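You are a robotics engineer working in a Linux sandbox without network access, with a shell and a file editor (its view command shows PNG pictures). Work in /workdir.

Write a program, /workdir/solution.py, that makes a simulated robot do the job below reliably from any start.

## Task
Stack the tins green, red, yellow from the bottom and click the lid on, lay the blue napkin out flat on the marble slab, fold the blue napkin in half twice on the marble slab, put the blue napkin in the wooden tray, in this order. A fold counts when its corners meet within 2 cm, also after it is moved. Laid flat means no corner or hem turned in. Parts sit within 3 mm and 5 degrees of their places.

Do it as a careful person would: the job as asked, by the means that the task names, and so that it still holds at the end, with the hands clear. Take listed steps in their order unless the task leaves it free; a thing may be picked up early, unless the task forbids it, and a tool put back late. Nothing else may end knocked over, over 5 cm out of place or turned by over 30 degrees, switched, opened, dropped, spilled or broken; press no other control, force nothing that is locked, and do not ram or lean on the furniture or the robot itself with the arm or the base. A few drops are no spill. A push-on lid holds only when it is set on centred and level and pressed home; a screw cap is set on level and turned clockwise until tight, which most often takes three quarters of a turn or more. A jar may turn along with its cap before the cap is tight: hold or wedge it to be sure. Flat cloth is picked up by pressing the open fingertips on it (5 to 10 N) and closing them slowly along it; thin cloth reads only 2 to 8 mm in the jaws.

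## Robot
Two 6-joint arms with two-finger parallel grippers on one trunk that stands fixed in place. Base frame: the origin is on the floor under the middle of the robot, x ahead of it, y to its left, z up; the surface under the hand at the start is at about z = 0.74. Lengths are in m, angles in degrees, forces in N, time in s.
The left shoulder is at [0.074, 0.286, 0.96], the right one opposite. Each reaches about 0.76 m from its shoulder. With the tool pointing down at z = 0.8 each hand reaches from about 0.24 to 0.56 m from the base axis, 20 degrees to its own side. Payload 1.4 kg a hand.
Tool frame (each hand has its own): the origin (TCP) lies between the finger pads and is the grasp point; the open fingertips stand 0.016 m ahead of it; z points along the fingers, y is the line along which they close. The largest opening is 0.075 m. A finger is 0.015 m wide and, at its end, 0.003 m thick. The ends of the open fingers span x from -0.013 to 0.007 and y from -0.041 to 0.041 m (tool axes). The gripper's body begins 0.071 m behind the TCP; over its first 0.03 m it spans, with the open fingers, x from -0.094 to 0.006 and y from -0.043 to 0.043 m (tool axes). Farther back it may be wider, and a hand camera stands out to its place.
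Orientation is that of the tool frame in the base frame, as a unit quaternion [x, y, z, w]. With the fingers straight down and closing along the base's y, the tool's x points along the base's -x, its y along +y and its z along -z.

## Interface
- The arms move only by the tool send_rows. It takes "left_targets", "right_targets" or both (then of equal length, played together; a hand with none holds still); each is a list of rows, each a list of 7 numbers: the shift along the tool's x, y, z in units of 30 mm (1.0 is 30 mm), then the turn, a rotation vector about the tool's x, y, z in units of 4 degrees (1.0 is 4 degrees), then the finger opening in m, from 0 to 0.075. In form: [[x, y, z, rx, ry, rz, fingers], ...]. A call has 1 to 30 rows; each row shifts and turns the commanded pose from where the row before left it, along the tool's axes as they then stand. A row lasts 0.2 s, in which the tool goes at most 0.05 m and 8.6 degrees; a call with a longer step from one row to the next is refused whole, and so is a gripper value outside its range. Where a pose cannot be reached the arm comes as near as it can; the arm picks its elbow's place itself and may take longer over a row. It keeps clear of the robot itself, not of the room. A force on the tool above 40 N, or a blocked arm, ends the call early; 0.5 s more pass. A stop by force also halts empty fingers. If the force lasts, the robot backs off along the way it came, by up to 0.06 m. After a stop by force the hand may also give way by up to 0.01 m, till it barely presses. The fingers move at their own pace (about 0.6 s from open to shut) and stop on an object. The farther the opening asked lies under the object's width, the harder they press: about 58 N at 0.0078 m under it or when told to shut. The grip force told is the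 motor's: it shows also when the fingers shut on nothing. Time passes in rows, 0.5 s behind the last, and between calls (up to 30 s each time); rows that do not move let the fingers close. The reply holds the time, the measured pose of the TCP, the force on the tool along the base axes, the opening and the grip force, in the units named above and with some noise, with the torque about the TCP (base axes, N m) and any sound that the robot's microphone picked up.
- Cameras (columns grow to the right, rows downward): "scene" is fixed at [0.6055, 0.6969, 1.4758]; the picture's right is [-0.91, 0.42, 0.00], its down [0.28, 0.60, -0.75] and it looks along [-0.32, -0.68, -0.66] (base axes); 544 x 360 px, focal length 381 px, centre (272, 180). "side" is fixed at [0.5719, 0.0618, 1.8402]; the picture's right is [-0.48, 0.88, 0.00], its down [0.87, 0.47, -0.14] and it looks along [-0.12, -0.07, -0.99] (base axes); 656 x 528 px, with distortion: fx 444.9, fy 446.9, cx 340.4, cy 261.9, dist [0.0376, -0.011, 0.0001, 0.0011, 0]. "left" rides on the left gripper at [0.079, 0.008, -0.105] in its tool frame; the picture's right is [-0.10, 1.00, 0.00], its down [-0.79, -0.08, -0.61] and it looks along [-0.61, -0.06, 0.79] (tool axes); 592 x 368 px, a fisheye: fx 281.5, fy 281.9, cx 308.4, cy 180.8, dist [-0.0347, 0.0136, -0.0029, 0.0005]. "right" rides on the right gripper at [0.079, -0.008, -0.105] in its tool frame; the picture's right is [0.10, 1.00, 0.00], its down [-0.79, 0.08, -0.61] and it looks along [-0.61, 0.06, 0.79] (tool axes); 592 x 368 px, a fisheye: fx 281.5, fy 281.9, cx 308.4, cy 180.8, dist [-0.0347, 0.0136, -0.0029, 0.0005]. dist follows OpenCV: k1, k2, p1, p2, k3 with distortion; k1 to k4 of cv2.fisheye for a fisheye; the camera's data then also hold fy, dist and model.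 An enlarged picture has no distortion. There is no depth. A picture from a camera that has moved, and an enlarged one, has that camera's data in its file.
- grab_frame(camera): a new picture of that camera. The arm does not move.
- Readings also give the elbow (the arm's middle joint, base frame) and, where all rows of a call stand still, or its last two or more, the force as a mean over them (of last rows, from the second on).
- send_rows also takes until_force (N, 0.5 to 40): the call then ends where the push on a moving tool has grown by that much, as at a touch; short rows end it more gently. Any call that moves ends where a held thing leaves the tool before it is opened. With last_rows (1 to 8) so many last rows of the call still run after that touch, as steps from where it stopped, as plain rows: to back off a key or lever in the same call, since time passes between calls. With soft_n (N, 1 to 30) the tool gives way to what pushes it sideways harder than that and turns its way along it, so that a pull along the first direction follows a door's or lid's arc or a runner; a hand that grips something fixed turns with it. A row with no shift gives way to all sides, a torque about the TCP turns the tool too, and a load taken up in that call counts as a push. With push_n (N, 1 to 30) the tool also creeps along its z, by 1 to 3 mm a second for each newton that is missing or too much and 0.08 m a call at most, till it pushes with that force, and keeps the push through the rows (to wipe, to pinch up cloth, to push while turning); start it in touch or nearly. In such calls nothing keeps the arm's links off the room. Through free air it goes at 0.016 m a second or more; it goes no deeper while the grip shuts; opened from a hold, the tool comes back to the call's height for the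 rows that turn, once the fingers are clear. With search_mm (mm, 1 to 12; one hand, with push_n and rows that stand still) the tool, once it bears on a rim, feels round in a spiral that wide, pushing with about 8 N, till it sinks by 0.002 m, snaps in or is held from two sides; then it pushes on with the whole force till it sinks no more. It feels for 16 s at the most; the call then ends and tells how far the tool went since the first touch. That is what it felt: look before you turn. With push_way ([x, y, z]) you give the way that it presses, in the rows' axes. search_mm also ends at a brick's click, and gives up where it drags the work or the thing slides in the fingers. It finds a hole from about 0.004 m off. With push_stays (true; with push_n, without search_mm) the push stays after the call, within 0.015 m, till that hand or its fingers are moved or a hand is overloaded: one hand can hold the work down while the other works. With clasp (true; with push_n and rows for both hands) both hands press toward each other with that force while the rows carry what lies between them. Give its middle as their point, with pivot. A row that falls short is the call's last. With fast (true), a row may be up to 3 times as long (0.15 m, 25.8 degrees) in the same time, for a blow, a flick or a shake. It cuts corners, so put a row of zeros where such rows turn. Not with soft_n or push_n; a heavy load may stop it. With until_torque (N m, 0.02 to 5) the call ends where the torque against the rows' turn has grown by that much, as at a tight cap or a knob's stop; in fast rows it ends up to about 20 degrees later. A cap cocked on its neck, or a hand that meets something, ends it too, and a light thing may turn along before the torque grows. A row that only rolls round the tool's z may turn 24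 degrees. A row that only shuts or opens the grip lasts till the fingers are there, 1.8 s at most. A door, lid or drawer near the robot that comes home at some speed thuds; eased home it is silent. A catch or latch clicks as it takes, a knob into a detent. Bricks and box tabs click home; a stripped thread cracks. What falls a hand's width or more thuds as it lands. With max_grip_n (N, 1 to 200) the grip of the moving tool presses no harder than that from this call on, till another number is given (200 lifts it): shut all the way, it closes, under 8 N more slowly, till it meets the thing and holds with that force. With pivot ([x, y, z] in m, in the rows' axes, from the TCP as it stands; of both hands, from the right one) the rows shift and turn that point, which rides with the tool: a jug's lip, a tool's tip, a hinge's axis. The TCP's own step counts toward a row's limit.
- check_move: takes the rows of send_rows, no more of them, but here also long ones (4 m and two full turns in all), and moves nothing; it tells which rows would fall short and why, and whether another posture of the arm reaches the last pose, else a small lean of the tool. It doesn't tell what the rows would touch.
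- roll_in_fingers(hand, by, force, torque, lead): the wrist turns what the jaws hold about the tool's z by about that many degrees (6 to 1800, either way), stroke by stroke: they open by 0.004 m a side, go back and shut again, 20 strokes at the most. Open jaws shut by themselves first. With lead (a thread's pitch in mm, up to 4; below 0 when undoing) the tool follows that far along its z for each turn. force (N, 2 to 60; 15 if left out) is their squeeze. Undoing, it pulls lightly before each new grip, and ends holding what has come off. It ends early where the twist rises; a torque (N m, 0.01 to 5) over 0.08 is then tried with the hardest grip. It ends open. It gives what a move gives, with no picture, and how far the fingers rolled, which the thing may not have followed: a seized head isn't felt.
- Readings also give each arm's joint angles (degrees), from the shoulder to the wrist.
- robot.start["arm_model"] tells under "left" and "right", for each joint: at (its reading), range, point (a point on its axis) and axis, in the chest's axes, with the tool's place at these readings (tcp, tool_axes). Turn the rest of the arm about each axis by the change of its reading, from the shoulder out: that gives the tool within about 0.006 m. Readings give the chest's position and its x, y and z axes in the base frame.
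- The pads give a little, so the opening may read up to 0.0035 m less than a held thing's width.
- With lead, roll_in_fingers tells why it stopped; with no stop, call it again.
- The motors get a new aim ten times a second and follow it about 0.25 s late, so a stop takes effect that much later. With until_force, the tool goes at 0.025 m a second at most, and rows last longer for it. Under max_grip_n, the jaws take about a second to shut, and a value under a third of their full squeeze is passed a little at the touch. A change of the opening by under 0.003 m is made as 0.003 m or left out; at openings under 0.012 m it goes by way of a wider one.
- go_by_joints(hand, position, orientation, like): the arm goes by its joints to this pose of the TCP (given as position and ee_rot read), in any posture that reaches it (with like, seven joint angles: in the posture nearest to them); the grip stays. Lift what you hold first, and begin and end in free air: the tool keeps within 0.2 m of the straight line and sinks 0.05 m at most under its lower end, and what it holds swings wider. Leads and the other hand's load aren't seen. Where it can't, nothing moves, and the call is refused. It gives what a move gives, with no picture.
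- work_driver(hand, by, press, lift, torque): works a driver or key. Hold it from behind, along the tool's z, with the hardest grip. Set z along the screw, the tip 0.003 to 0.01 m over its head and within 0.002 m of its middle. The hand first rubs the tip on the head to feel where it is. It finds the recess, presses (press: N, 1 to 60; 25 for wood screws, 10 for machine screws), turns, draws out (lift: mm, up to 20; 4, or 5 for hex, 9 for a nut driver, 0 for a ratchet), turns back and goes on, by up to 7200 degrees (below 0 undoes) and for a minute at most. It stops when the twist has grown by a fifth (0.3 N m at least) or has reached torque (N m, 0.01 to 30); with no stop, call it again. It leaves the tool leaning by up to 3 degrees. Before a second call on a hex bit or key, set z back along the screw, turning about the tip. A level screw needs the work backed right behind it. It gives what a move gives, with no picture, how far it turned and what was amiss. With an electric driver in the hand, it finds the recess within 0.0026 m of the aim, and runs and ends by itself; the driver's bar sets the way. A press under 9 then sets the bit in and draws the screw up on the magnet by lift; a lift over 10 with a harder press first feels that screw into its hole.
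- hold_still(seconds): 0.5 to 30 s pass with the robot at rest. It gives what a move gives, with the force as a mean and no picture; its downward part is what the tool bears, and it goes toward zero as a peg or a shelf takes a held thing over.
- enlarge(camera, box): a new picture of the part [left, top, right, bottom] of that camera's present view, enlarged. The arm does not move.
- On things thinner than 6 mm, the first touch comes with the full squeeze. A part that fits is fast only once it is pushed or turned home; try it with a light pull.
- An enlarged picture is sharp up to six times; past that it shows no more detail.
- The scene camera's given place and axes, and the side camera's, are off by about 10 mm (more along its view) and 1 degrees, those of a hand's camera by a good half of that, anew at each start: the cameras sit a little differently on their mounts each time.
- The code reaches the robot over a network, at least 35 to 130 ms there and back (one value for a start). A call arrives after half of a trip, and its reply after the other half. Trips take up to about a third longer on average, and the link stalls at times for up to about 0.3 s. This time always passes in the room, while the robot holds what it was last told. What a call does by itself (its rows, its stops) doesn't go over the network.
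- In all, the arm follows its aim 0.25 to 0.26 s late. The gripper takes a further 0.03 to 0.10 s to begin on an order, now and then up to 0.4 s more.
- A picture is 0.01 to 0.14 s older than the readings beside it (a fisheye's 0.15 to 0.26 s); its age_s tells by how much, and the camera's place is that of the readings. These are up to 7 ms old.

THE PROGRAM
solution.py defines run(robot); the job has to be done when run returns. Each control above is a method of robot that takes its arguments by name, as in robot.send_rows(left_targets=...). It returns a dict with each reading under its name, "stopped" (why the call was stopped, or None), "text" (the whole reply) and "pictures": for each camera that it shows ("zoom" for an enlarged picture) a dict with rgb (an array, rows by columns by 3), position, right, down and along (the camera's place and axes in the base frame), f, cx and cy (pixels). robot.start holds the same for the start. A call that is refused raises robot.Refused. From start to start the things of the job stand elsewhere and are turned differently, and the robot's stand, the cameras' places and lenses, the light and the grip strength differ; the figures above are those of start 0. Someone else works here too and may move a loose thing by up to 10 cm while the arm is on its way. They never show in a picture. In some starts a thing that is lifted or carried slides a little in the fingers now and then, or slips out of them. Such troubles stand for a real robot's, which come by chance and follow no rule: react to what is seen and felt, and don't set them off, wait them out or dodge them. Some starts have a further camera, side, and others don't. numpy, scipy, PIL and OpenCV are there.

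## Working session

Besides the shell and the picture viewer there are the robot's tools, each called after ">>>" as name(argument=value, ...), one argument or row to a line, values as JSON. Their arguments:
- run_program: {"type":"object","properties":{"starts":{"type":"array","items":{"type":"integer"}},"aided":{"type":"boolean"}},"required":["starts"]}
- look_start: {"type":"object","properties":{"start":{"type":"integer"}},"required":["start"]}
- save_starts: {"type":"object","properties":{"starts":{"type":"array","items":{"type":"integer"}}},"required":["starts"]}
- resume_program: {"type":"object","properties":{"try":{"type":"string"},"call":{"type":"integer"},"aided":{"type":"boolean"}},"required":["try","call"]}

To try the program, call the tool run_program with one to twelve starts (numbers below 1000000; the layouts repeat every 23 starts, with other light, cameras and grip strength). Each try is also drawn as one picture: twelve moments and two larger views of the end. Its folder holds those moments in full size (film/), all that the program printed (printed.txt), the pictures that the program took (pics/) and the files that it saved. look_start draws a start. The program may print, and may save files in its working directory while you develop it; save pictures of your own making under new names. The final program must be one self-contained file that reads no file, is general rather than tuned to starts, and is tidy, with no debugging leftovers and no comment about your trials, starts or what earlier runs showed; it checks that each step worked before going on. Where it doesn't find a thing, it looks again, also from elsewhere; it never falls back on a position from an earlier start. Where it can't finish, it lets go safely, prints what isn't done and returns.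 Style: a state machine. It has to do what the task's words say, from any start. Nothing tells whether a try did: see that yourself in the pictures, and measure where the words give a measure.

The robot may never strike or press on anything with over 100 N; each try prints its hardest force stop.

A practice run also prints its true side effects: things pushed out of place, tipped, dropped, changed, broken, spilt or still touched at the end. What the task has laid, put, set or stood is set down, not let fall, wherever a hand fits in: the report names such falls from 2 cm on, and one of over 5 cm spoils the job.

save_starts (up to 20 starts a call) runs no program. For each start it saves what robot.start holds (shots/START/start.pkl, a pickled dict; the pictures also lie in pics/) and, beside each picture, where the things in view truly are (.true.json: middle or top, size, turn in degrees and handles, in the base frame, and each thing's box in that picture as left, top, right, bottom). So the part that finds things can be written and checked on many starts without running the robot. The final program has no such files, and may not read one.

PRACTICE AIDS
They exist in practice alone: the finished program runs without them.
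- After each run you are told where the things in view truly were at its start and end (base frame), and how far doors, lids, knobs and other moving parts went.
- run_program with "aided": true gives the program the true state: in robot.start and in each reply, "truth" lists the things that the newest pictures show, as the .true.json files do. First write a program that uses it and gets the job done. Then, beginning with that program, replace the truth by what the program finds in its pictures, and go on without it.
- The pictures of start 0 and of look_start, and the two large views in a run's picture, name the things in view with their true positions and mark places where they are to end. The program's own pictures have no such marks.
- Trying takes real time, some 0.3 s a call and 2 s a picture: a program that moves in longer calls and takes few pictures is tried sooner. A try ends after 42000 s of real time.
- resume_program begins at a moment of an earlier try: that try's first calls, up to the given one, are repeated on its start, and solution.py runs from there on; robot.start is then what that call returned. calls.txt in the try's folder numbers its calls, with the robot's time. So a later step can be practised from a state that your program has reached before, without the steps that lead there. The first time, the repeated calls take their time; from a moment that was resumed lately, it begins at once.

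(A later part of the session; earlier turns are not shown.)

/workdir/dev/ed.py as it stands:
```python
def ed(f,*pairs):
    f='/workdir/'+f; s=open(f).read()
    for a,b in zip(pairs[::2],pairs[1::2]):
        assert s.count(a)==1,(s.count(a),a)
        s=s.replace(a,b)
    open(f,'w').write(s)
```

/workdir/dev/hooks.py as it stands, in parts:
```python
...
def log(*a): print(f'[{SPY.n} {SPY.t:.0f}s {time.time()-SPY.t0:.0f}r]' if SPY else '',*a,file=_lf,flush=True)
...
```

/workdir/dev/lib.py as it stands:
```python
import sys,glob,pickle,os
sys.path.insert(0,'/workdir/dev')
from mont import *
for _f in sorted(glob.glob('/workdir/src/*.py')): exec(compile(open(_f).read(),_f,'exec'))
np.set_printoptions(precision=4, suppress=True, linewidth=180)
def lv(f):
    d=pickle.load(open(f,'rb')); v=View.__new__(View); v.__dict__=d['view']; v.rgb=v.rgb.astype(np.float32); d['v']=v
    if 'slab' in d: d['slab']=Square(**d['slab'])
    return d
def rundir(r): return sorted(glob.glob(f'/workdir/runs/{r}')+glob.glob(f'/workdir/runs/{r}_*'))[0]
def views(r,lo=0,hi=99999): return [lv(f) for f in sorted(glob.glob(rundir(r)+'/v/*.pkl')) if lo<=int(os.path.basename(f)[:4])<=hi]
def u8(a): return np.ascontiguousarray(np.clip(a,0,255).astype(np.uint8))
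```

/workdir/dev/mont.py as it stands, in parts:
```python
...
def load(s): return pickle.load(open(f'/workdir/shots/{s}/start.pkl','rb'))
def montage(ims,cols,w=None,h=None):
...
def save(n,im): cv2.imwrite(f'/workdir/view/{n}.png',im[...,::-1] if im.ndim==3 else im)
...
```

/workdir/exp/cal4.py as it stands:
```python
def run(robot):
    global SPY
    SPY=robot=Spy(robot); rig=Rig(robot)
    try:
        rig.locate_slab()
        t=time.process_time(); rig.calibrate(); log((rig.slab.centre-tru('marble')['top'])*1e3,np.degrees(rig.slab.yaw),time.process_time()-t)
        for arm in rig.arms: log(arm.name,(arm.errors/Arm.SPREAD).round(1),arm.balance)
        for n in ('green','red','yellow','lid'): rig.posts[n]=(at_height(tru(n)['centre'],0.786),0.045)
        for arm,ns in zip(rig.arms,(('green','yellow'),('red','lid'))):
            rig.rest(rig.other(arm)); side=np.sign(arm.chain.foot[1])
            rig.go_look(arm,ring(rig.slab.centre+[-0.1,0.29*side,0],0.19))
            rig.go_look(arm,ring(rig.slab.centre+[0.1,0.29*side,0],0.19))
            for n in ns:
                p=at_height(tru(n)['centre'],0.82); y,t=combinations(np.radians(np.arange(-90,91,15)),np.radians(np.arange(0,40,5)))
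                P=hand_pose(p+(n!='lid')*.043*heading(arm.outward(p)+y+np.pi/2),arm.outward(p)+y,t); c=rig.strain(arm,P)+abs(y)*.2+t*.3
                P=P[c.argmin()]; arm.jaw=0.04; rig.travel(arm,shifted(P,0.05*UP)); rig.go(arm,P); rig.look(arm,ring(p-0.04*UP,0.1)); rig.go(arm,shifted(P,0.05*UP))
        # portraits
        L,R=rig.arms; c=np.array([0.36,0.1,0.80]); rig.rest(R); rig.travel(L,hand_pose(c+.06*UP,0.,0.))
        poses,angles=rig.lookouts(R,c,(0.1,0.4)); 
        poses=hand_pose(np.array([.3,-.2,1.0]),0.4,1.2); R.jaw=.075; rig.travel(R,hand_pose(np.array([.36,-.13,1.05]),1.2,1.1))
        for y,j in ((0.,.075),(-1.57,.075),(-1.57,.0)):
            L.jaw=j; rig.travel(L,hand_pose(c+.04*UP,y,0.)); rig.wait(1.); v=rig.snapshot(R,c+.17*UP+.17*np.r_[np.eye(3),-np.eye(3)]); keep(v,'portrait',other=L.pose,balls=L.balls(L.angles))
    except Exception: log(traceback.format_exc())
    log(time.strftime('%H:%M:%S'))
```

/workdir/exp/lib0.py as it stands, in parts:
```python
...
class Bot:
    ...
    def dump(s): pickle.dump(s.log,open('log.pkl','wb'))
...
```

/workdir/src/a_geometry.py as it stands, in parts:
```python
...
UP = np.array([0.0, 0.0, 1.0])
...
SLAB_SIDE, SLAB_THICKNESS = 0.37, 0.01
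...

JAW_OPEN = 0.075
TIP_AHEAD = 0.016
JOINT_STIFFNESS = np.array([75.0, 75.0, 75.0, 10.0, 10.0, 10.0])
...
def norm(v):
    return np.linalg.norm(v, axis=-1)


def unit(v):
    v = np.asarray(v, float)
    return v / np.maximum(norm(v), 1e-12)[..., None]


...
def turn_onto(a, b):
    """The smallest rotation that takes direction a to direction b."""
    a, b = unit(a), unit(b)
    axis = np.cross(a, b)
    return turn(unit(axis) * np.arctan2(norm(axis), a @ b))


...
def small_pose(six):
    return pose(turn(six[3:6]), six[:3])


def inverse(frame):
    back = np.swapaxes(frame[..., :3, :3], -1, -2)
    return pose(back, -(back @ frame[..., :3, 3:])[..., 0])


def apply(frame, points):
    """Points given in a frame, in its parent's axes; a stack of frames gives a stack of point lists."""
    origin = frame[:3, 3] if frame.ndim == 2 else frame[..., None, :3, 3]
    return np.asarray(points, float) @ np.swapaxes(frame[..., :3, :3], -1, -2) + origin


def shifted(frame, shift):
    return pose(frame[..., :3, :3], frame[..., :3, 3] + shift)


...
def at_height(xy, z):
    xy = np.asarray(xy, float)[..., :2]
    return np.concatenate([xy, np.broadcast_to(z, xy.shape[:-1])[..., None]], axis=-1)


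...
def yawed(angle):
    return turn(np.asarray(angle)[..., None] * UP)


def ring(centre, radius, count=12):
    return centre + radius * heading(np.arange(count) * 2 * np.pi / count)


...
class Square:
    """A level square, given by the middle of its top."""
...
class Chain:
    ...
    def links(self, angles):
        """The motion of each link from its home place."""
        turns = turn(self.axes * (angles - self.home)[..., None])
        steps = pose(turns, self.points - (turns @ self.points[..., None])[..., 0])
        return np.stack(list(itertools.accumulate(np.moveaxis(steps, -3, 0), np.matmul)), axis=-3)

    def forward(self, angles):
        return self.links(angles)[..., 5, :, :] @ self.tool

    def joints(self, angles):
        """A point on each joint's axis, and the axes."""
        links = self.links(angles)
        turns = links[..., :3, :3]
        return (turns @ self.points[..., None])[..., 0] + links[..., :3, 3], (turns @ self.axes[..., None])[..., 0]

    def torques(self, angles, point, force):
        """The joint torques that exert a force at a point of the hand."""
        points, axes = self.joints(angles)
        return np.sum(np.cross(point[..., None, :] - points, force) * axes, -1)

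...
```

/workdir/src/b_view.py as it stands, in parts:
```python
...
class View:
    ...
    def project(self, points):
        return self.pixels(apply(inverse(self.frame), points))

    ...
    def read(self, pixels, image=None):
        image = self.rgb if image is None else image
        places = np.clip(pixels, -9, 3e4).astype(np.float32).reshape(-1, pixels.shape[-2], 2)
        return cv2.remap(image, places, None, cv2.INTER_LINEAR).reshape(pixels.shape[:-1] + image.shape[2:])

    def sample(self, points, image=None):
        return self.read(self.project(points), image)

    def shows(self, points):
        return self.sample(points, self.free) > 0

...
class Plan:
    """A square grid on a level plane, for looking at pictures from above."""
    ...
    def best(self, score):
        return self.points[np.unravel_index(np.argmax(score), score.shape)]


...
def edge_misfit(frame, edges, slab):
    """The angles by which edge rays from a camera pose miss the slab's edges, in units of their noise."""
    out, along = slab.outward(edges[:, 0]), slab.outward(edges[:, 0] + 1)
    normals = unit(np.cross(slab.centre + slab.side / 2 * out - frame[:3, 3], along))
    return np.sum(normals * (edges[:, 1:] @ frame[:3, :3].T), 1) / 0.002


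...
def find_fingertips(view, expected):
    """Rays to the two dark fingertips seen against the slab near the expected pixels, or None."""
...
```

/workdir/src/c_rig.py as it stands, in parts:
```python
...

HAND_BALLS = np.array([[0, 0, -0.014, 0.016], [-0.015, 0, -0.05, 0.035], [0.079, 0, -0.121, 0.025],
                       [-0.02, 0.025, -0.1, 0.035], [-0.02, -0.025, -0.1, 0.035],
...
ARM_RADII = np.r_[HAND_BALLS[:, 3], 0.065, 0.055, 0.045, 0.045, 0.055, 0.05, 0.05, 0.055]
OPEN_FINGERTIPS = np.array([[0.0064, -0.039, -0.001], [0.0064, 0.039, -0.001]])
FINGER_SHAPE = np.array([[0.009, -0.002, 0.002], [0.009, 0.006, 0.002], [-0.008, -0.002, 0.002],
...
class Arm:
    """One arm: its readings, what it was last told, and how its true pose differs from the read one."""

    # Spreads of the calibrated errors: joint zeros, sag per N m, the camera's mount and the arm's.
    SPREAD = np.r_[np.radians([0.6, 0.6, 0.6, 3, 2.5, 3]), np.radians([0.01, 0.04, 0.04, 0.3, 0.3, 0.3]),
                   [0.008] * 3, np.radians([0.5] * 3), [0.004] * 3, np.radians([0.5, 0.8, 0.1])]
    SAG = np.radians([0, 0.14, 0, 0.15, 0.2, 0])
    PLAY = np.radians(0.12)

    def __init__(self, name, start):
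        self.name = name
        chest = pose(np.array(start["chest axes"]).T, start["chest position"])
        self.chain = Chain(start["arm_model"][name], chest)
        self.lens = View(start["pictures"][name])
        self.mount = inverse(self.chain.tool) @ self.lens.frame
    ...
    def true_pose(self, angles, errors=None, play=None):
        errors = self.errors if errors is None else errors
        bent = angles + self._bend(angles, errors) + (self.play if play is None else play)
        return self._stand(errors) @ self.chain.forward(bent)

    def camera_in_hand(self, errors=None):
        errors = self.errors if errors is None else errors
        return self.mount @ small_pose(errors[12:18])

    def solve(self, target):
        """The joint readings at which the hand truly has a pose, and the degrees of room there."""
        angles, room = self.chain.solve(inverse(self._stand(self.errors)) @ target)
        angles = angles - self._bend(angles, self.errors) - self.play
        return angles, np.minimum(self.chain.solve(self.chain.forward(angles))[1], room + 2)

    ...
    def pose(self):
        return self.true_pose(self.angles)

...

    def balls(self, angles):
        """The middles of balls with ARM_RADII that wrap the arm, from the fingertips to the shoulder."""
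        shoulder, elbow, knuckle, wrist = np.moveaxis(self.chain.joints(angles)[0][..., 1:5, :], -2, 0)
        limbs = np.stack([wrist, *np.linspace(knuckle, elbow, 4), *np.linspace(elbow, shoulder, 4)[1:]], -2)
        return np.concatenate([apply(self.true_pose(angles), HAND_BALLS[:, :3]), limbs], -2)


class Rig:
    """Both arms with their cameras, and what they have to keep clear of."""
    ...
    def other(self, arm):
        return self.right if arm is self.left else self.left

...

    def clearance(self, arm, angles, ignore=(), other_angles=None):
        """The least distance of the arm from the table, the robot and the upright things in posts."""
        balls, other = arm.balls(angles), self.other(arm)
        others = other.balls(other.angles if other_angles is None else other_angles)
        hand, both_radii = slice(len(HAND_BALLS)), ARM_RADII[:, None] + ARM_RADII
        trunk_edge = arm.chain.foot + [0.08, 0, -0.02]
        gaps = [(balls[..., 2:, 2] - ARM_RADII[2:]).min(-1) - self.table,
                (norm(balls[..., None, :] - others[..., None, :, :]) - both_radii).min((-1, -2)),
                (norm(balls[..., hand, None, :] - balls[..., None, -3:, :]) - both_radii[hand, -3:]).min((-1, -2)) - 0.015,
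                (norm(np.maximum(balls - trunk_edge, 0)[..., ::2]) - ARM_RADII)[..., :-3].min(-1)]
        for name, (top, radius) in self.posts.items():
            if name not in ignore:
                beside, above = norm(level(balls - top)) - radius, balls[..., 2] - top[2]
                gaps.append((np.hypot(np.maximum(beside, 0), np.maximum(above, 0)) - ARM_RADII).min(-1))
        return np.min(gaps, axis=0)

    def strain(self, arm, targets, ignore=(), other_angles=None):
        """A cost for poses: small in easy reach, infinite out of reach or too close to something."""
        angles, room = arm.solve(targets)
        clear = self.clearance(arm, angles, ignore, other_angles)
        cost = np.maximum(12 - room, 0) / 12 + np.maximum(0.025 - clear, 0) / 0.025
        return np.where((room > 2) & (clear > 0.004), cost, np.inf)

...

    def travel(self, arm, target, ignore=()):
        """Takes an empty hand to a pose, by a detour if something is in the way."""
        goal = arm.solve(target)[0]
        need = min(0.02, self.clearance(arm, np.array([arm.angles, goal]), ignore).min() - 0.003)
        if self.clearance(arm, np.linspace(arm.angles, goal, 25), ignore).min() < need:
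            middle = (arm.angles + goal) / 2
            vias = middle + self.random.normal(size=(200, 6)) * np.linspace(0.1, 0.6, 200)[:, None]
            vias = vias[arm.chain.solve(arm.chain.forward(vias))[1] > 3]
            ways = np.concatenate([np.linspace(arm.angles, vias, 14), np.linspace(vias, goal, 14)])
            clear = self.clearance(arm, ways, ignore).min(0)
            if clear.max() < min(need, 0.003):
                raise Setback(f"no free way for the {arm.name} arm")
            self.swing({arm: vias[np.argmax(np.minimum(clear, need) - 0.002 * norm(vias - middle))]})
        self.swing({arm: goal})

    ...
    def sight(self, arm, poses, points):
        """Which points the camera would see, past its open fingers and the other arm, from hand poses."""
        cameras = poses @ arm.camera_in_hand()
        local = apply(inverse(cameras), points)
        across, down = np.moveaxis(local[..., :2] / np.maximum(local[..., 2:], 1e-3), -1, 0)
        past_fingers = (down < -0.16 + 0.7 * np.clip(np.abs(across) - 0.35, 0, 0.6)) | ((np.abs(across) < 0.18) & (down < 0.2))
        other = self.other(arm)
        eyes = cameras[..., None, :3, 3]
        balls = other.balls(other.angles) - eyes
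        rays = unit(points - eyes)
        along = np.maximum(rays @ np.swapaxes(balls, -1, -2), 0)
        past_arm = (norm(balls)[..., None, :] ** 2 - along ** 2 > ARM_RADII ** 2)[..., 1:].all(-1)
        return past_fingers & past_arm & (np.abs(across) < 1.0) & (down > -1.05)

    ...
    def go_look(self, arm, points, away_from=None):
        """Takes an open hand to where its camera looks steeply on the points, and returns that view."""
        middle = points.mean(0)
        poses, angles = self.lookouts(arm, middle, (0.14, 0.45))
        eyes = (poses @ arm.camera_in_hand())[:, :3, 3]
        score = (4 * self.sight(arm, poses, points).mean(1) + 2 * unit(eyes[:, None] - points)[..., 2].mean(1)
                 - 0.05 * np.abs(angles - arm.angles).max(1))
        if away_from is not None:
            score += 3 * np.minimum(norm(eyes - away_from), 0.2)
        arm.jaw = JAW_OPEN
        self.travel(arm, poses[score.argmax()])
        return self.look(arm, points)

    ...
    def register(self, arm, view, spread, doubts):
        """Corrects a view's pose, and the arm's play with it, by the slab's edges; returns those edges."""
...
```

```bash
cd /workdir && cat > dev/cal5.py <<'EOF'
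import sys; sys.path.insert(0,'/workdir/dev')
from lib import *
D=pickle.load(open('/workdir/dev/cal5.pkl','rb'))
for s in (0,4,11,13,16,20):
    st=load(s); vs=views(f'013_start{s}',0,72); T=vs[-1]['truth']
    class R: start=st
    rig=Rig(R); rig.slab=Square(np.array(T['marble slab']['top']),0.,SLAB_SIDE)
    for arm in rig.arms:
        own=[d for d in vs if d['tag']==arm.name]; S=[]
        for d in own[:10]:
            arm.angles=arm.solve(d['hand'])[0]; e=rig.register(arm,d['v'],0.06,[.13,.05,.012]); 
            S.append((arm.angles,e,d['v'].frame)); arm.play=np.zeros(6)
        d=own[-1]; v=d['v']; rays=find_fingertips(v,v.project(apply(d['hand'],OPEN_FINGERTIPS)))
        D[s,arm.name]=(S+(D[s,arm.name][0] if s==0 else []),rays,rig.slab.centre)
pickle.dump(D,open('/workdir/dev/cal6.pkl','wb'))
EOF
python3 dev/cal5.py; cat > /tmp/t.py <<'EOF'
import sys; sys.path.insert(0,'/workdir/dev')
from lib import *
D=pickle.load(open('/workdir/dev/cal6.pkl','rb'))
for (s,h),(S,rays,c) in D.items():
  arm=Arm(h,load(s)); slab=Square(c,0.,SLAB_SIDE)
  S=[x for x in S if len(set(x[1][:,0]))>=3]; Q=np.array([k[0] for k in S]); costs=[]
  hand=arm.chain.forward(Q)@np.array([-0.04,0,-0.12,1]); tau=arm.chain.torques(Q,hand[:,:3],-10*UP)
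  for ex in ([0,0,0],[.02,.02,0]):
    sp=np.r_[Arm.SPREAD,ex]
    def g(v):
        x=v*sp; er=x[:24]; m=arm.camera_in_hand(er); pl=np.tanh(tau/.1)*np.r_[0,0,0,x[24:27]]
        cams=arm.true_pose(Q,er,pl)@m
        return np.concatenate([(unit(apply(inverse(m),OPEN_FINGERTIPS))-rays).ravel()/.002]+[edge_misfit(C,k[1],slab)/2 for C,k in zip(cams,S)]+[v])
    o=least_squares(g,np.zeros(len(sp)),loss='soft_l1',max_nfev=25,ftol=1e-4); x=o.x*sp; costs.append(round(o.cost))
  print(s,h[0],costs,'off',np.degrees(x[:6]).round(1),'sag',np.degrees(x[7:11]+Arm.SAG[1:5]).round(2),'tilt',np.degrees(x[21:23]).round(1),'lash',np.degrees(x[24:26]).round(2),'tau4',tau[:,3].min().round(1),tau[:,3].max().round(1),'tau5',tau[:,4].min().round(1),tau[:,4].max().round(1))
ims=[]
for d in views('013_start13',100):
    if d['tag']=='portrait':
        v=d['v']; im=u8(255*(v.rgb/255)**.6)
        for b,r in zip(d['balls'],ARM_RADII): cv2.polylines(im,[v.project(b+ring(0,r,30)@turn_onto(UP,b-v.eye).T).round().astype(np.int32)],True,(0,255,0),1)
        ims.append(im)
save('v',montage(ims,3))
EOF
python3 /tmp/t.py
```

```text
0 l [416, 289] off [ 0.5 -0.5  1.2 -3.5  1.7 -1.5] sag [ 0.27 -0.24  0.35 -0.28] tilt [-0.2 -1.1] lash [0.58 0.48] tau4 0.1 1.0 tau5 -0.5 0.4
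0 r [556, 536] off [ 0.  -0.2  2.3 -7.1  0.4 -2.4] sag [ 0.1  -0.6   0.23 -0.04] tilt [-0.4 -0.7] lash [0.16 0.15] tau4 -0.2 1.0 tau5 -0.5 0.5
2 l [209, 186] off [-0.  -1.4  2.4 -3.2 -0.  -2.7] sag [ 0.28 -0.58  0.93 -0.4 ] tilt [ 0.1 -0.2] lash [-0.61  0.34] tau4 0.1 0.8 tau5 -0.4 0.4
2 r [171, 157] off [ 0.6  0.8  0.4 -0.7  2.7 -0.3] sag [0.12 0.06 0.34 1.34] tilt [ 0.2 -1.2] lash [ 0.29 -0.09] tau4 -0.2 1.0 tau5 -0.4 0.5
7 l [116, 93] off [-0.2 -0.2  0.6  0.7 -1.4  1. ] sag [ 0.18  0.09 -0.02 -0.3 ] tilt [ 0.1 -1. ] lash [-0.34  0.35] tau4 0.1 1.0 tau5 -0.4 0.3
7 r [64, 43] off [ 0.5  0.3 -0.5 -0.3  1.3  3.7] sag [ 0.1   0.01  0.59 -1.17] tilt [-0.4 -0.8] lash [-1.43  0.48] tau4 0.2 1.0 tau5 -0.4 0.4
10 l [167, 131] off [ 1.3 -0.8  1.5 -7.2  1.7  3.8] sag [ 0.09 -0.   -1.03  0.85] tilt [ 0.  -0.1] lash [ 1.55 -0.01] tau4 0.1 0.7 tau5 -0.4 0.4
10 r [85, 78] off [-0.3  0.4  1.  -2.5 -0.5  3.4] sag [ 0.2  -0.35  0.34  1.38] tilt [ 0.3 -1.1] lash [ 0.19 -0.17] tau4 0.0 1.0 tau5 -0.4 0.5
17 l [161, 109] off [ 0.1 -0.5  1.   0.2 -2.   0.8] sag [ 0.22  0.05 -0.26  0.11] tilt [ 0.2 -1.4] lash [1.04 0.39] tau4 0.0 1.0 tau5 -0.5 0.4
17 r [110, 84] off [-0.1 -0.1  0.2  1.5  0.2 -4.2] sag [ 0.08 -0.34  0.01 -0.17] tilt [-0.2  0. ] lash [0.37 0.14] tau4 -0.0 1.0 tau5 -0.4 0.5
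4 l [38, 35] off [-0.4 -0.2  0.2  0.1 -1.2  2.1] sag [ 0.12 -0.01  0.41  0.51] tilt [ 0.2 -0.4] lash [-0.11  0.08] tau4 -0.0 0.6 tau5 -0.4 0.4
4 r [52, 47] off [ 0.3  0.4 -0.  -2.1  1.9  2.8] sag [ 0.14 -0.07  0.51  0.86] tilt [ 0.1 -0.9] lash [ 0.17 -0.06] tau4 -0.2 0.8 tau5 -0.3 0.5
11 l [23, 19] off [ 0.1  0.5  0.8 -3.1 -0.1  2.4] sag [ 0.11 -0.01  0.28  0.62] tilt [-0.1 -1.3] lash [0.13 0.08] tau4 0.0 0.7 tau5 -0.4 0.4
11 r [120, 114] off [ 0.4 -0.6  0.4 -5.4  1.1  1.2] sag [ 0.18 -0.06  0.72 -0.16] tilt [-0.4 -0.4] lash [0.5  0.17] tau4 0.2 1.0 tau5 -0.4 0.4
13 l [87, 79] off [-0.4  0.8 -0.1  1.2 -1.8 -1.7] sag [0.11 0.02 0.4  0.71] tilt [ 0.  -1.4] lash [0.72 0.16] tau4 0.2 0.9 tau5 -0.5 0.4
13 r [48, 47] off [ 0.5 -0.1 -0.1 -1.6  1.3 -4.6] sag [ 0.21 -0.03  0.52  0.55] tilt [-0.  -1.1] lash [-0.06  0.05] tau4 0.0 1.1 tau5 -0.4 0.5
16 l [89, 88] off [ 0.3 -0.3  0.4  2.8  0.5 -0.8] sag [0.14 0.16 0.18 0.89] tilt [-0.3 -0.9] lash [0.   0.13] tau4 0.2 1.1 tau5 -0.3 0.4
16 r [70, 65] off [ 0.  -0.4 -0.3 -0.6  0.7 -0.5] sag [ 0.14  0.01  0.21 -0.1 ] tilt [-0.1 -0.1] lash [-0.    0.12] tau4 -0.2 1.1 tau5 -0.4 0.4
20 l [80, 57] off [-0.1  0.1  0.8  2.6  0.6  0.8] sag [0.15 0.03 0.25 0.87] tilt [-0.1 -1. ] lash [0.32 0.19] tau4 0.0 1.0 tau5 -0.5 0.5
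20 r [69, 53] off [-0.8  0.6 -0.8  3.2 -2.3 -1.3] sag [ 0.14  0.02  0.39 -0.11] tilt [-0.3 -0.7] lash [-0.15  0.19] tau4 -0.2 1.1 tau5 -0.4 0.5
```

View /workdir/view/v.png

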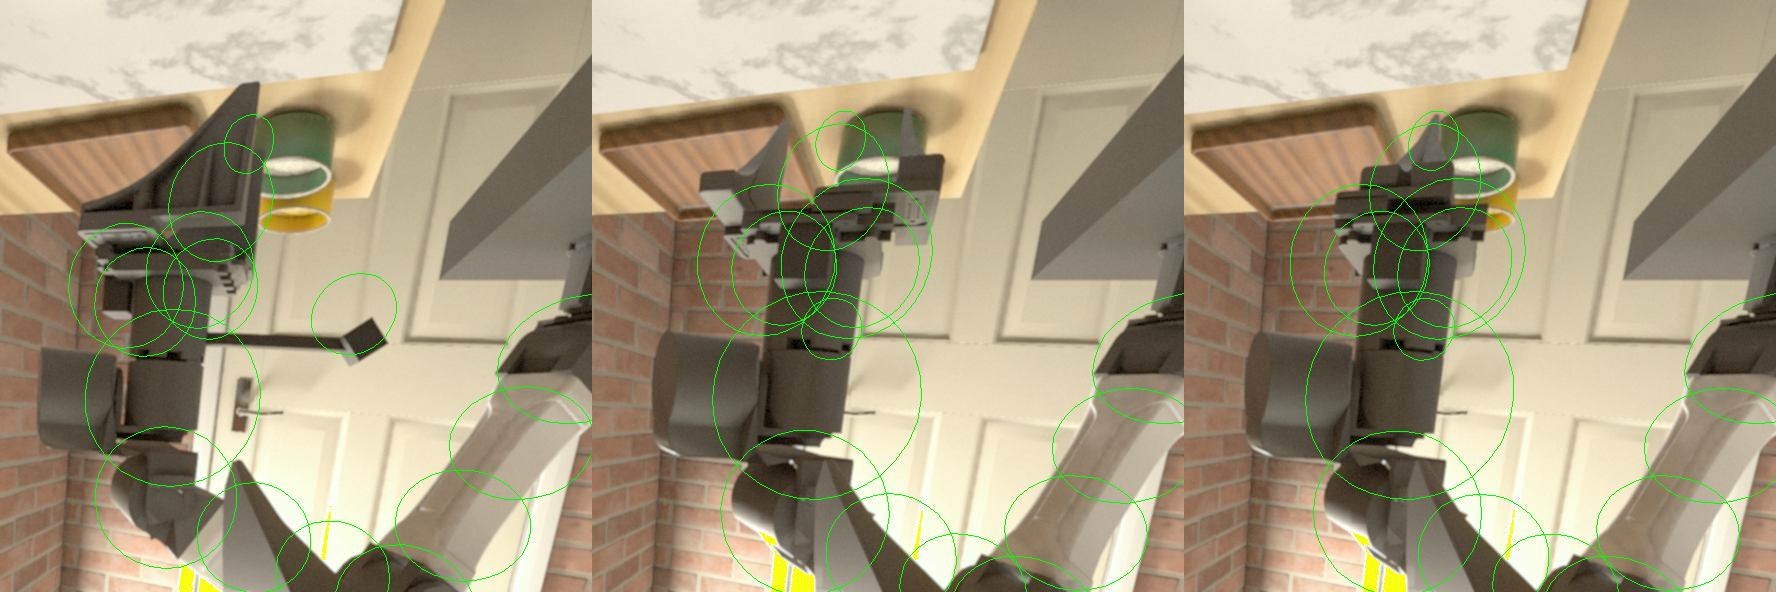

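```bash
cd /workdir && cat > /tmp/t.py <<'EOF'
import sys; sys.path.insert(0,'/workdir/dev')
from lib import *
D=pickle.load(open('/workdir/dev/cal6.pkl','rb'))
for (s,h) in ((0,'right'),(0,'left'),(2,'left'),(11,'right'),(10,'left'),(20,'right'),(13,'left')):
  S,rays,c=D[s,h]
  arm=Arm(h,load(s)); slab=Square(c,0.,SLAB_SIDE)
  S=[x for x in S if len(set(x[1][:,0]))>=4]; Q=np.array([k[0] for k in S]); costs=[]; Lk=arm.chain.links(Q)[...,:3,:3]; ex=[]
  for k in (-1,0,1,2,3,4,5):
    sp=np.r_[Arm.SPREAD,[.02*(k>=0)]*3]; sp[18:21]=.02
    def g(v):
        x=v*sp; er=x[:24]; m=arm.camera_in_hand(er)
        cams=shifted(arm.true_pose(Q,er)@m,Lk[:,k]@x[24:]-x[24:])
        return np.concatenate([(unit(apply(inverse(m),OPEN_FINGERTIPS))-rays).ravel()/.002]+[edge_misfit(C,k[1],slab)/2 for C,k in zip(cams,S)]+[v])
    o=least_squares(g,np.zeros(len(sp)),loss='soft_l1',max_nfev=25,ftol=1e-4); x=o.x*sp; costs.append(round(o.cost)); ex.append((x[24:]*1e3).round())
  print(s,h[0],len(S),len(o.fun),costs,ex[np.argmin(costs)])
EOF
python3 /tmp/t.py
```

```text
0 r 16 2361 [361, 358, 358, 356, 352, 352, 359] [-1.  0.  1.]
0 l 19 2835 [415, 414, 408, 399, 407, 399, 405] [ 2. -1. -4.]
2 l 6 858 [16, 16, 15, 15, 16, 15, 14] [1. 0. 0.]
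11 r 7 941 [76, 70, 72, 70, 70, 54, 56] [ 4.  3. -9.]
10 l 8 1195 [102, 70, 65, 67, 75, 91, 99] [-6.  1.  4.]
20 r 8 1203 [50, 43, 48, 43, 49, 49, 46] [ 3. -0.  0.]
13 l 9 1421 [63, 60, 60, 60, 59, 60, 61] [-0.  1.  1.]
```

```bash
cd /workdir && python3 - <<'EOF'
import sys,re; sys.path.insert(0,'/workdir/dev')
from ed import ed
s=open('src/c_rig.py').read()
i=s.index('HAND_BALLS = '); j=s.index('OPEN_FINGERTIPS = ')
s=s[:i]+'''# Balls that wrap the hand: x, y, z from the shut fingertips, the share of the opening that adds to y, and the radius.
HAND_BALLS = np.array([[x, side * y, z, side / 2, radius]
                       for x, y, z, radius in [(-0.003, 0.001, -0.012, 0.012), (-0.014, 0.003, -0.042, 0.021),
                                               (-0.015, 0.008, -0.078, 0.025), (-0.07, 0.008, -0.078, 0.025)]
                       for side in (-1, 1)] + [[0.083, 0, -0.128, 0, 0.025], [-0.044, 0, -0.11, 0, 0.05]])
ARM_RADII = np.r_[HAND_BALLS[:, 4], 0.045, 0.045, 0.05, 0.045, 0.045, 0.055, 0.045, 0.045, 0.055]
'''+s[j:]
open('src/c_rig.py','w').write(s)
ed('src/c_rig.py',
'''    def balls(self, angles):''','''    def balls(self, angles, opening=None):''',
'''        shoulder, elbow, knuckle, wrist = np.moveaxis(self.chain.joints(angles)[0][..., 1:5, :], -2, 0)
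        limbs = np.stack([wrist, *np.linspace(knuckle, elbow, 4), *np.linspace(elbow, shoulder, 4)[1:]], -2)
        return np.concatenate([apply(self.true_pose(angles), HAND_BALLS[:, :3]), limbs], -2)''',
'''        points, axes = self.chain.joints(angles)
        shoulder, elbow, knuckle, wrist = np.moveaxis(points[..., 1:5, :], -2, 0)
        motor = wrist - 0.06 * self.chain.signs[4] * axes[..., 4, :]
        limbs = np.stack([motor, wrist, *np.linspace(knuckle, elbow, 4), *np.linspace(elbow, shoulder, 4)[1:]], -2)
        hand = HAND_BALLS[:, :3] + HAND_BALLS[:, 3:4] * [0, self.opening if opening is None else opening, 0]
        return np.concatenate([apply(self.true_pose(angles), hand), limbs], -2)''',
'def clearance(self, arm, angles, ignore=(), other_angles=None):','def clearance(self, arm, angles, opening=JAW_OPEN, ignore=(), other_balls=None):',
'''        balls, other = arm.balls(angles), self.other(arm)
        others = other.balls(other.angles if other_angles is None else other_angles)
''','''        balls, other = arm.balls(angles, opening), self.other(arm)
        others = other.balls(other.angles) if other_balls is None else other_balls
''',
'(balls[..., 2:, 2] - ARM_RADII[2:])','(balls[..., 4:, 2] - ARM_RADII[4:])',
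'def strain(self, arm, targets, ignore=(), other_angles=None):','def strain(self, arm, targets, opening, ignore=(), other_balls=None):',
'self.clearance(arm, angles, ignore, other_angles)','self.clearance(arm, angles, opening, ignore, other_balls)',
'''    def travel(self, arm, target, ignore=()):
        """Takes an empty hand to a pose, by a detour if something is in the way."""
        goal = arm.solve(target)[0]
        need = min(0.02, self.clearance(arm, np.array([arm.angles, goal]), ignore).min() - 0.003)
        if self.clearance(arm, np.linspace(arm.angles, goal, 25), ignore).min() < need:''',
'''    def travel(self, arm, target, opening=JAW_OPEN):
        """Takes an empty hand to a pose, by a detour if something is in the way."""
        goal, widest = arm.solve(target)[0], max(opening, arm.opening)
        arm.jaw = opening
        need = min(0.025, self.clearance(arm, np.array([arm.angles, goal]), widest).min() - 0.003)
        if self.clearance(arm, np.linspace(arm.angles, goal, 25), widest).min() < need:''',
'self.clearance(arm, ways, ignore)','self.clearance(arm, ways, widest)',
'''        arm.jaw = JAW_OPEN
        self.travel(arm, poses[score''','''        self.travel(arm, poses[score''',
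'[..., 1:].all(-1)','[..., 2:].all(-1)',
'np.radians([0.5, 0.8, 0.1])','np.radians([0.3, 1.0, 0.1])',
'[0, 0.14, 0, 0.15, 0.2, 0]','[0, 0.14, 0, 0.35, 0.7, 0]')
EOF
cat > src/b2_tiffin.py <<'EOF'


# ---------------------------------------------------------------- seeing the tiffin

def wall_colours(rgb):
    """Which pixels have the colour of each tin's wall."""
    red, green, blue = np.moveaxis(rgb + 1, -1, 0)
    return {"green": (green > 1.02 * red) & (green > 1.15 * blue),
            "red": (green < 0.42 * red) & (red > 50),
            "yellow": (blue < 0.29 * red) & (green > 0.56 * red) & (green < 0.95 * red) & (red > 70)}


def shades(rgb):
    """Colours as vectors whose distances change little with the light."""
    logs = np.log(rgb + 12)
    return logs - 0.55 * logs.mean(-1, keepdims=True)


def bead_response(rgb):
    """How well each place on outward scans fits the middle of a tin's steel bead."""
    width = round(BEAD_WIDTH / SCAN_STEP)
    band = ndimage.uniform_filter1d(shades(rgb), width - 3, axis=1)
    flank = ndimage.uniform_filter1d(shades(rgb), 5, axis=1)
    inner, outer = (norm(band - np.roll(flank, side * (width // 2 + 3), 1)) for side in (1, -1))
    return np.sqrt(inner * outer) * np.clip(2 - np.ptp(band, axis=-1) / 0.4, 0, 1)


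def lid_edge_response(rgb):
    """How well each place on outward scans fits the edge of the grey lid."""
    colours = shades(rgb)
    step = norm(ndimage.gaussian_filter1d(colours, 1.5, axis=1, order=1)) * 5
    return step * np.clip(2.5 - np.ptp(np.roll(colours, 5, 1), axis=-1) / 0.3, 0, 1)


def fit_circle(view, guess, radius, response, doubt, loose):
    """Fits a circle that lies within doubt of the origin of a frame; returns its frame and the share of it found.

    loose gives how far the circle may be off in height (m) and in tilt (radians).
    """
    spokes = ring(0, 1.0, 120)
    radii = radius + np.arange(-doubt - 0.008, doubt + 0.008, SCAN_STEP)

    def scan(frame):
        points = apply(frame, spokes[:, None] * radii[:, None])
        shown = ndimage.minimum_filter1d(view.shows(points), 17, axis=1)
        return points, np.minimum(response(view.sample(points)), 0.8) * shown

    shifts = Plan(np.zeros(3), doubt, 0.0007).points.reshape(-1, 3)
    shifts = shifts[norm(shifts) <= doubt]
    along = shifts @ spokes.T
    crossings = along + np.sqrt(radius ** 2 - norm(shifts)[:, None] ** 2 + along ** 2)
    votes = ndimage.gaussian_filter1d(np.sqrt(scan(guess)[1]), 2 + 500 * loose[0], axis=1)
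    totals = votes[np.arange(len(spokes)), np.searchsorted(radii, crossings)].sum(1)
    values = np.r_[shifts[totals.argmax()], 0, 0]
    spread = np.array([1, 1, loose[0], loose[1], loose[1]])

    def misses(values, points):
        back = inverse(guess @ small_pose(np.r_[values, 0]))
        eye = apply(back, view.eye)
        rays = apply(back, points) - eye
        return norm(eye - rays * eye[2] / rays[:, 2:]) - radius

    for window in (0.004, 0.0025, 0.002):
        points, scores = scan(guess @ small_pose(np.r_[values, 0]))
        scores *= np.abs(radii - radius) < window
        points = points[np.arange(len(spokes)), scores.argmax(1)][scores.max(1) > 0.1]
        values = least_squares(lambda v: np.r_[misses(v, points) / 0.0004, 2 * v / spread], values,
                               loss="soft_l1" if window > 0.003 else "cauchy", x_scale=[1, 1, 1, 20, 20]).x
    return guess @ small_pose(np.r_[values, 0]), np.sum(np.abs(misses(values, points)) < 0.0005) / len(spokes)


def fit_part(view, name, guess, doubt=0.012, loose=(0.001, 0.005)):
    """Fits a tin's rim or the lid's edge."""
    if name == "lid":
        return fit_circle(view, guess, LID_RADIUS, lid_edge_response, doubt, loose)
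    return fit_circle(view, guess, RIM_RADIUS, bead_response, doubt, loose)


def ring_mean(image, plan, inner, outer):
    distance = norm(Plan(np.zeros(3), np.ceil(outer / plan.cell) * plan.cell, plan.cell).points)
    kernel = (distance >= inner) & (distance <= outer)
    return cv2.filter2D(image.astype(np.float32), -1, kernel / kernel.sum())


def part_candidates(view, name, around):
    """Up to three places on the level of around where a part's rim may have its middle, the likeliest first."""
    plan = Plan(around + (KNOB_HEIGHT - 0.005 if name == "lid" else -0.01) * UP, 0.4, 0.002)
    rgb, shown = view.sample(plan.points), view.shows(plan.points)
    if name == "lid":
        grey = shown & (rgb.min(-1) > 0.55 * rgb.max(-1))
        light = np.log(rgb.mean(-1) + 12)
        knob = ring_mean(light, plan, 0.018, 0.04) - ring_mean(light, plan, 0, 0.01)
        score = (np.clip(knob / 0.6, 0, 1) * ring_mean(grey, plan, 0, 0.04) * ring_mean(shown, plan, 0, 0.016) ** 4
                 * ring_mean(rgb.max(-1) > 70, plan, 0.05, 0.06) * ring_mean(rgb.max(-1) < 110, plan, 0, 0.01))
    else:
        score = ring_mean(wall_colours(rgb)[name] & shown, plan, RIM_RADIUS - 0.002, RIM_RADIUS + 0.001)
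    for _ in range(3):
        if score.max() < 0.2:
            break
        place = plan.best(score)
        score[norm(plan.points - place) < 0.03] = 0
        yield at_height(place, around[2])


def wall_colour(view, rim):
    """The name of the tin whose rim has this frame."""
    points = apply(rim, ring(-0.008 * UP, RIM_RADIUS, 90))
    votes = {name: np.sum(match & view.shows(points)) for name, match in wall_colours(view.sample(points)).items()}
    return max(votes, key=votes.get)
EOF
mv src/b_view.py src/b1_view.py
python3 - <<'EOF'
import sys,re; sys.path.insert(0,'/workdir/dev')
from ed import ed
ed('src/a_geometry.py','''
JAW_OPEN =''','''
# A tin is placed by the middle line of its bead, the lid by its outer edge.
RIM_RADIUS, RIM_HEIGHT, BEAD_WIDTH = 0.0428, 0.0445, 0.003
LID_RADIUS, LID_HEIGHT, KNOB_HEIGHT = 0.045, 0.0065, 0.0215
SCAN_STEP = 0.00025

JAW_OPEN =''')
EOF
cat > dev/t_tins.py <<'EOF'
import sys,time; sys.path.insert(0,'/workdir/dev')
from lib import *
ims=[]
for s in (0,4,11,13,16,20):
    for d in views(f'013_start{s}',73,106):
        v=d['v']
        for n in ('green','red','yellow','lid'):
            c=at_height([t for k,t in d['truth'].items() if n in k][0]['centre'],d['slab'].centre[2]-.01+(LID_HEIGHT if n=='lid' else RIM_HEIGHT))
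            sl=d['slab']; c=at_height(sl.centre+yawed(sl.yaw)@(c-d['truth']['marble slab']['top']),c[2])
            vis=v.shows(ring(c,.043,30)).mean(); res=[]
            for p in part_candidates(v,n,at_height(v.eye,c[2])+[.1,0,0]):
                F,q=fit_part(v,n,pose(np.eye(3),p)); 
                if n=='lid' or wall_colour(v,F)==n: res.append((q,F))
            if not res and vis<.3: continue
            good=[r for r in res if norm(r[1][:3,3]-c)<.012]; bad=[round(float(r[0]),2) for r in res if norm(r[1][:3,3]-c)>=.012]
            if not good: print(s,d['n'],n,'vis %.1f'%vis,'MISSED' if vis>.3 else '',bad); continue
            q,F=max(good,key=lambda r:r[0])
            if vis<.5: continue
            G,q2=fit_part(v,n,F,.004,(.01,.1)); dist=norm(v.eye-c)
            if dist<.25 or q<.6*vis or bad: print(s,d['n'],n,'vis %.1f d %.2f q %.2f'%(vis,dist,q),((F[:3,3]-c)*1e3).round(1),'free %.2f'%q2,((G[:3,3]-c)*1e3).round(1),np.degrees(G[:2,2]).round(1),bad)
EOF
python3 dev/t_tins.py
```

```text
0 75 yellow vis 1.0 d 0.35 q 0.87 [-0.4  1.  -5.9] free 0.92 [-0.5  1.  -4. ] [1.9 1.8] [0.09, 0.09]
0 75 lid vis 0.0  [0.08, 0.17, 0.13]
0 78 lid vis 0.0  [0.07]
0 82 green vis 0.9 d 0.19 q 0.71 [0.3 0.6 0.8] free 0.72 [0.1 0.7 1.3] [ 0.  -1.3] []
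0 82 lid vis 0.0  [0.13, 0.1]
0 87 yellow vis 0.9 d 0.19 q 0.86 [-0.3 -2.9 -1. ] free 0.86 [-0.2 -2.9 -1.2] [-1.3  0.1] [0.05, 0.04]
0 87 lid vis 0.0  [0.15]
0 92 red vis 1.0 d 0.43 q 0.46 [-0.  -1.5  0.5] free 0.51 [-1.1 -0.8  2.3] [0.8 1.1] []
0 92 yellow vis 0.0  [0.07, 0.07]
0 92 lid vis 0.8 d 0.50 q 0.57 [ 2.8 -4.2 -5.7] free 0.58 [ 2.9 -4.5 -5.5] [-0.4  1.1] [0.13, 0.11]
0 95 yellow vis 0.0  [0.07, 0.05]
0 95 lid vis 1.0 d 0.53 q 0.96 [ 1.8 -3.2 -1.8] free 0.97 [ 1.8 -3.3 -1.9] [0.5 0. ] [0.24, 0.09]
0 99 red vis 0.9 d 0.17 q 0.72 [-2.  -1.3  3.5] free 0.72 [-1.9 -1.3  3.2] [-0.3  1. ] []
0 99 yellow vis 0.0  [0.04, 0.11, 0.05]
0 99 lid vis 0.8 MISSED [0.09, 0.19, 0.17]
0 104 lid vis 1.0 d 0.21 q 0.88 [-2.1 -1.2  3.3] free 0.86 [-2.1 -1.1  3.6] [0.5 0.7] [0.12, 0.12]
4 76 yellow vis 1.0 d 0.36 q 0.75 [  0.    3.9 -11. ] free 0.79 [ 0.4  3.6 -9.7] [ 3.8 -7.8] [0.02]
4 76 lid vis 0.0  [0.06, 0.07, 0.03]
4 79 lid vis 0.0  [0.52, 0.12, 0.08]
4 83 green vis 0.9 d 0.17 q 0.60 [-1.6  0.4  1.2] free 0.62 [-2.4  0.1  2.1] [2.4 1.2] [0.07]
4 83 lid vis 0.0  [0.21, 0.08]
4 88 green vis 0.5 d 0.21 q 0.30 [ 3.2 -2.9 -0.1] free 0.31 [ 6.  -3.8 -4.7] [ 0.4 -2.5] []
4 88 yellow vis 0.9 d 0.17 q 0.86 [ 1.4 -1.4  1.3] free 0.86 [ 1.3 -1.4  1.3] [-1.1  0.2] [0.1]
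4 88 lid vis 0.0  [0.05]
4 93 yellow vis 0.0  [0.03]
4 93 lid vis 1.0 d 0.41 q 0.80 [ 1.  -0.5  0.5] free 0.93 [ 0.7 -0.7 -0.6] [-3.5 -4.3] [0.03, 0.0]
4 96 lid vis 0.6 d 0.41 q 0.63 [ 1.1 -0.2 -0. ] free 0.63 [ 1.  -0.2 -0.6] [-0.6 -0.8] [0.12, 0.23]
4 100 red vis 0.9 d 0.18 q 0.81 [ 1.7 -2.5 -2. ] free 0.82 [ 1.7 -2.6 -2.2] [-0.3  2.2] []
4 100 yellow vis 0.0  [0.07, 0.08]
4 100 lid vis 0.9 d 0.29 q 0.47 [ 1.4 -1.9 -0. ] free 0.50 [ 2.  -7.1 -5.1] [0.7 1.8] [0.14, 0.04]
4 105 lid vis 1.0 d 0.21 q 0.97 [ 1.8 -0.7  1.1] free 0.97 [ 1.8 -0.7  1.3] [ 0.8 -0.1] [0.11]
11 75 yellow vis 1.0 d 0.36 q 0.92 [ 0.7  1.9 -2.1] free 0.90 [ 0.7  1.9 -2.1] [2.5 0.4] [0.03, 0.06]
11 75 lid vis 0.0  [0.12, 0.1, 0.12]
11 78 yellow vis 0.3 MISSED [0.03]
11 78 lid vis 0.0  [0.07, 0.06, 0.03]
11 82 green vis 0.8 d 0.19 q 0.50 [0.1 1.3 0.9] free 0.55 [0.1 1.7 1.6] [ 3.1 -1.1] []
11 82 lid vis 0.0  [0.17, 0.2, 0.06]
11 87 green vis 0.7 d 0.30 q 0.39 [-0.7 -5.  -1. ] free 0.38 [-0.3 -6.4 -1.9] [-2.3 -1. ] [0.11, 0.12]
11 87 yellow vis 0.8 d 0.19 q 0.78 [-0.1 -0.7  2.8] free 0.74 [-0.1 -0.7  2.7] [-0.9  0.1] [0.03]
11 87 lid vis 0.0  [0.11, 0.08, 0.32]
11 92 red vis 1.0 d 0.43 q 0.72 [-3.8  3.  -3.8] free 0.70 [-3.9  3.3 -4.1] [ 0.3 -0.7] [0.05, 0.09]
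11 92 yellow vis 0.0  [0.03, 0.04]
11 92 lid vis 1.0 d 0.37 q 0.93 [-1.1  0.5 -0.1] free 0.94 [-1.3  0.6 -0.4] [-0.3 -0.3] [0.41, 0.1]
11 95 red vis 1.0 MISSED [0.72, 0.04, 0.06]
11 95 yellow vis 0.0  [0.03, 0.06]
11 95 lid vis 0.5 MISSED [0.18, 0.08, 0.06]
11 99 red vis 0.8 d 0.19 q 0.76 [-0.6 -2.4 -2.6] free 0.74 [-0.5 -2.4 -2.7] [-0.4  1.8] []
11 99 yellow vis 0.0  [0.03, 0.07]
11 99 lid vis 1.0 d 0.30 q 0.76 [-0.5 -3.  -2.7] free 0.79 [-0.4 -3.1 -2.9] [0.3 0.3] [0.07]
11 104 red vis 0.6 d 0.24 q 0.47 [ 0.7 -3.2  0.7] free 0.48 [ 1.  -0.2 -2.4] [-0.4 -1.2] [0.04]
11 104 lid vis 0.9 d 0.22 q 0.94 [ 0.5 -1.9 -0. ] free 0.94 [ 0.5 -2.  -0.1] [ 0.  -0.2] [0.09]
13 75 green vis 1.0 d 0.40 q 0.59 [ 0.  -0.6  0. ] free 0.68 [-2.4 -2.4  3.8] [0.9 1.2] [0.09]
13 75 yellow vis 0.9 d 0.46 q 0.64 [1.7 2.3 0.1] free 0.64 [1.6 2.1 0.3] [ 1.4 -2.2] [0.08, 0.07]
13 75 lid vis 0.0  [0.6, 0.12, 0.17]
13 78 yellow vis 0.3  [0.03]
13 78 lid vis 0.0  [0.06, 0.03]
13 82 green vis 0.9 d 0.19 q 0.58 [-0.  -0.1 -0.3] free 0.65 [-0.8  0.5  2. ] [ 0.9 -1.5] []
13 82 lid vis 0.0  [0.09, 0.23]
13 87 green vis 0.5 d 0.24 q 0.32 [ 1.2 -2.8  0.1] free 0.34 [-8.1  4.4 13.8] [6.  0.7] []
13 87 yellow vis 0.9 d 0.20 q 0.73 [ 1.7 -1.6 -0.9] free 0.75 [ 2.3 -1.9 -2.5] [-2.3  1.1] [0.06, 0.04]
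13 87 lid vis 0.0  [0.07]
13 92 red vis 1.0 d 0.42 q 0.42 [-3.9  0.5  8.7] free 0.41 [-10.9   0.3  18. ] [-2.3  4.3] [0.15, 0.1]
13 92 yellow vis 0.0  [0.16, 0.07]
13 92 lid vis 1.0 d 0.48 q 0.56 [ 2.1 -2.6 -3.2] free 0.57 [ 2.4 -2.9 -3.4] [0.7 0.6] [0.17, 0.11]
13 95 yellow vis 0.0  [0.08, 0.06]
13 95 lid vis 1.0 d 0.55 q 0.91 [ 0.8 -2.8 -3.3] free 0.93 [ 0.8 -2.9 -3.3] [0.5 0.7] [0.18, 0.38]
13 99 red vis 0.9 d 0.18 q 0.73 [ 0.1 -1.2  0.9] free 0.73 [ 0.1 -1.3  1.1] [-1.  -0.8] []
13 99 yellow vis 0.0  [0.03, 0.03]
13 99 lid vis 0.7 MISSED [0.03, 0.17, 0.07]
13 104 red vis 0.5 d 0.22 q 0.38 [-0.7  1.8 -0. ] free 0.41 [ 3.7  5.2 -7.3] [-4.6 -0.1] []
13 104 lid vis 1.0 d 0.21 q 0.95 [-0.1  0.   0.6] free 0.95 [-0.2  0.   1. ] [ 1.1 -0.1] [0.12]
16 75 yellow vis 1.0 d 0.43 q 0.63 [ 7.  1. -5.] free 0.69 [ 13.8   4.3 -14.1] [-3.5  1.3] [0.06, 0.03]
16 75 lid vis 0.0  [0.41, 0.1, 0.16]
16 78 lid vis 0.0  [0.05]
16 82 green vis 0.8 d 0.18 q 0.62 [ 0.5  0.2 -0. ] free 0.61 [0.3 0.4 0.6] [ 0.6 -0.5] []
16 82 lid vis 0.0  [0.12, 0.1, 0.07]
16 87 yellow vis 0.9 d 0.18 q 0.79 [ 0.4 -0.8 -0.2] free 0.81 [ 0.4 -0.8 -0.1] [-1.4 -1.2] [0.04, 0.07]
16 87 lid vis 0.0  [0.07]
16 92 red vis 1.0 d 0.53 q 0.45 [ 0.5 -1.2  0.3] free 0.46 [-1.  -0.7  1.5] [ 1.9 -0.4] []
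16 92 yellow vis 0.0  [0.02, 0.07]
16 92 lid vis 1.0 d 0.58 q 0.57 [ 3.3 -3.2 -5.3] free 0.56 [ 3.2 -3.1 -4.8] [0.  0.8] [0.09]
16 95 yellow vis 0.0  [0.03, 0.07]
16 95 lid vis 0.6 MISSED [0.11, 0.16, 0.34]
16 99 red vis 0.9 d 0.19 q 0.82 [-0.8 -1.6  1.1] free 0.86 [-0.8 -1.6  1.1] [-0.9 -0.2] []
16 99 yellow vis 0.0  [0.07, 0.08]
16 99 lid vis 0.6 MISSED [0.07, 0.04]
16 104 red vis 0.5 d 0.23 q 0.41 [-1.4  1.  -0. ] free 0.43 [ 0.5  2.2 -3.8] [-3.8  1.6] []
16 104 lid vis 1.0 d 0.23 q 0.93 [-0.9 -0.7  0.4] free 0.93 [-0.9 -0.7  0.7] [0.4 0.1] [0.09]
20 75 green vis 1.0 MISSED [0.53, 0.06, 0.15]
20 75 yellow vis 1.0 d 0.44 q 0.58 [-0.7  0.8 -0.5] free 0.68 [ 1.5  2.2 -3.6] [-1.1 -2.4] [0.11, 0.05]
20 75 lid vis 0.0  [0.09, 0.06, 0.8]
20 78 green vis 0.4 MISSED [0.04]
20 78 lid vis 0.0  [0.07, 0.06]
20 82 green vis 0.9 d 0.19 q 0.72 [-1.3 -0.  -0.5] free 0.70 [-1.3  0.  -0.4] [ 0.7 -1.1] []
20 82 lid vis 0.0  [0.1, 0.14, 0.07]
20 87 yellow vis 0.9 d 0.19 q 0.87 [-1.1 -2.5 -1.9] free 0.87 [-1.1 -2.6 -1.9] [-1.4 -0.2] [0.04]
20 87 lid vis 0.0  [0.1]
20 92 yellow vis 0.0  [0.04, 0.08, 0.07]
20 92 lid vis 1.0 d 0.46 q 1.00 [ 0.2 -1.9 -2. ] free 0.99 [ 0.2 -1.9 -2. ] [0.4 0.4] [0.1, 0.09]
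20 95 yellow vis 0.0  [0.03, 0.05]
20 95 lid vis 0.7 d 0.44 q 0.68 [ 1.3 -0.8 -1.9] free 0.68 [ 1.3 -0.8 -1.6] [ 0.6 -0.1] [0.23, 0.17]
20 99 red vis 0.9 d 0.18 q 0.75 [-1.9 -1.6  1.3] free 0.76 [-1.8 -1.7  1. ] [-0.8 -0. ] []
20 99 yellow vis 0.0  [0.07]
20 99 lid vis 0.9 d 0.26 q 0.10 [-0.4 11.2 -0.3] free 0.12 [-0.  12.6  2.5] [ 3.3 -1. ] [0.12, 0.02]
20 104 lid vis 1.0 d 0.21 q 0.95 [-0.8 -1.5 -0.2] free 0.95 [-0.8 -1.5 -0.1] [ 0.3 -0.3] [0.07, 0.12]
```

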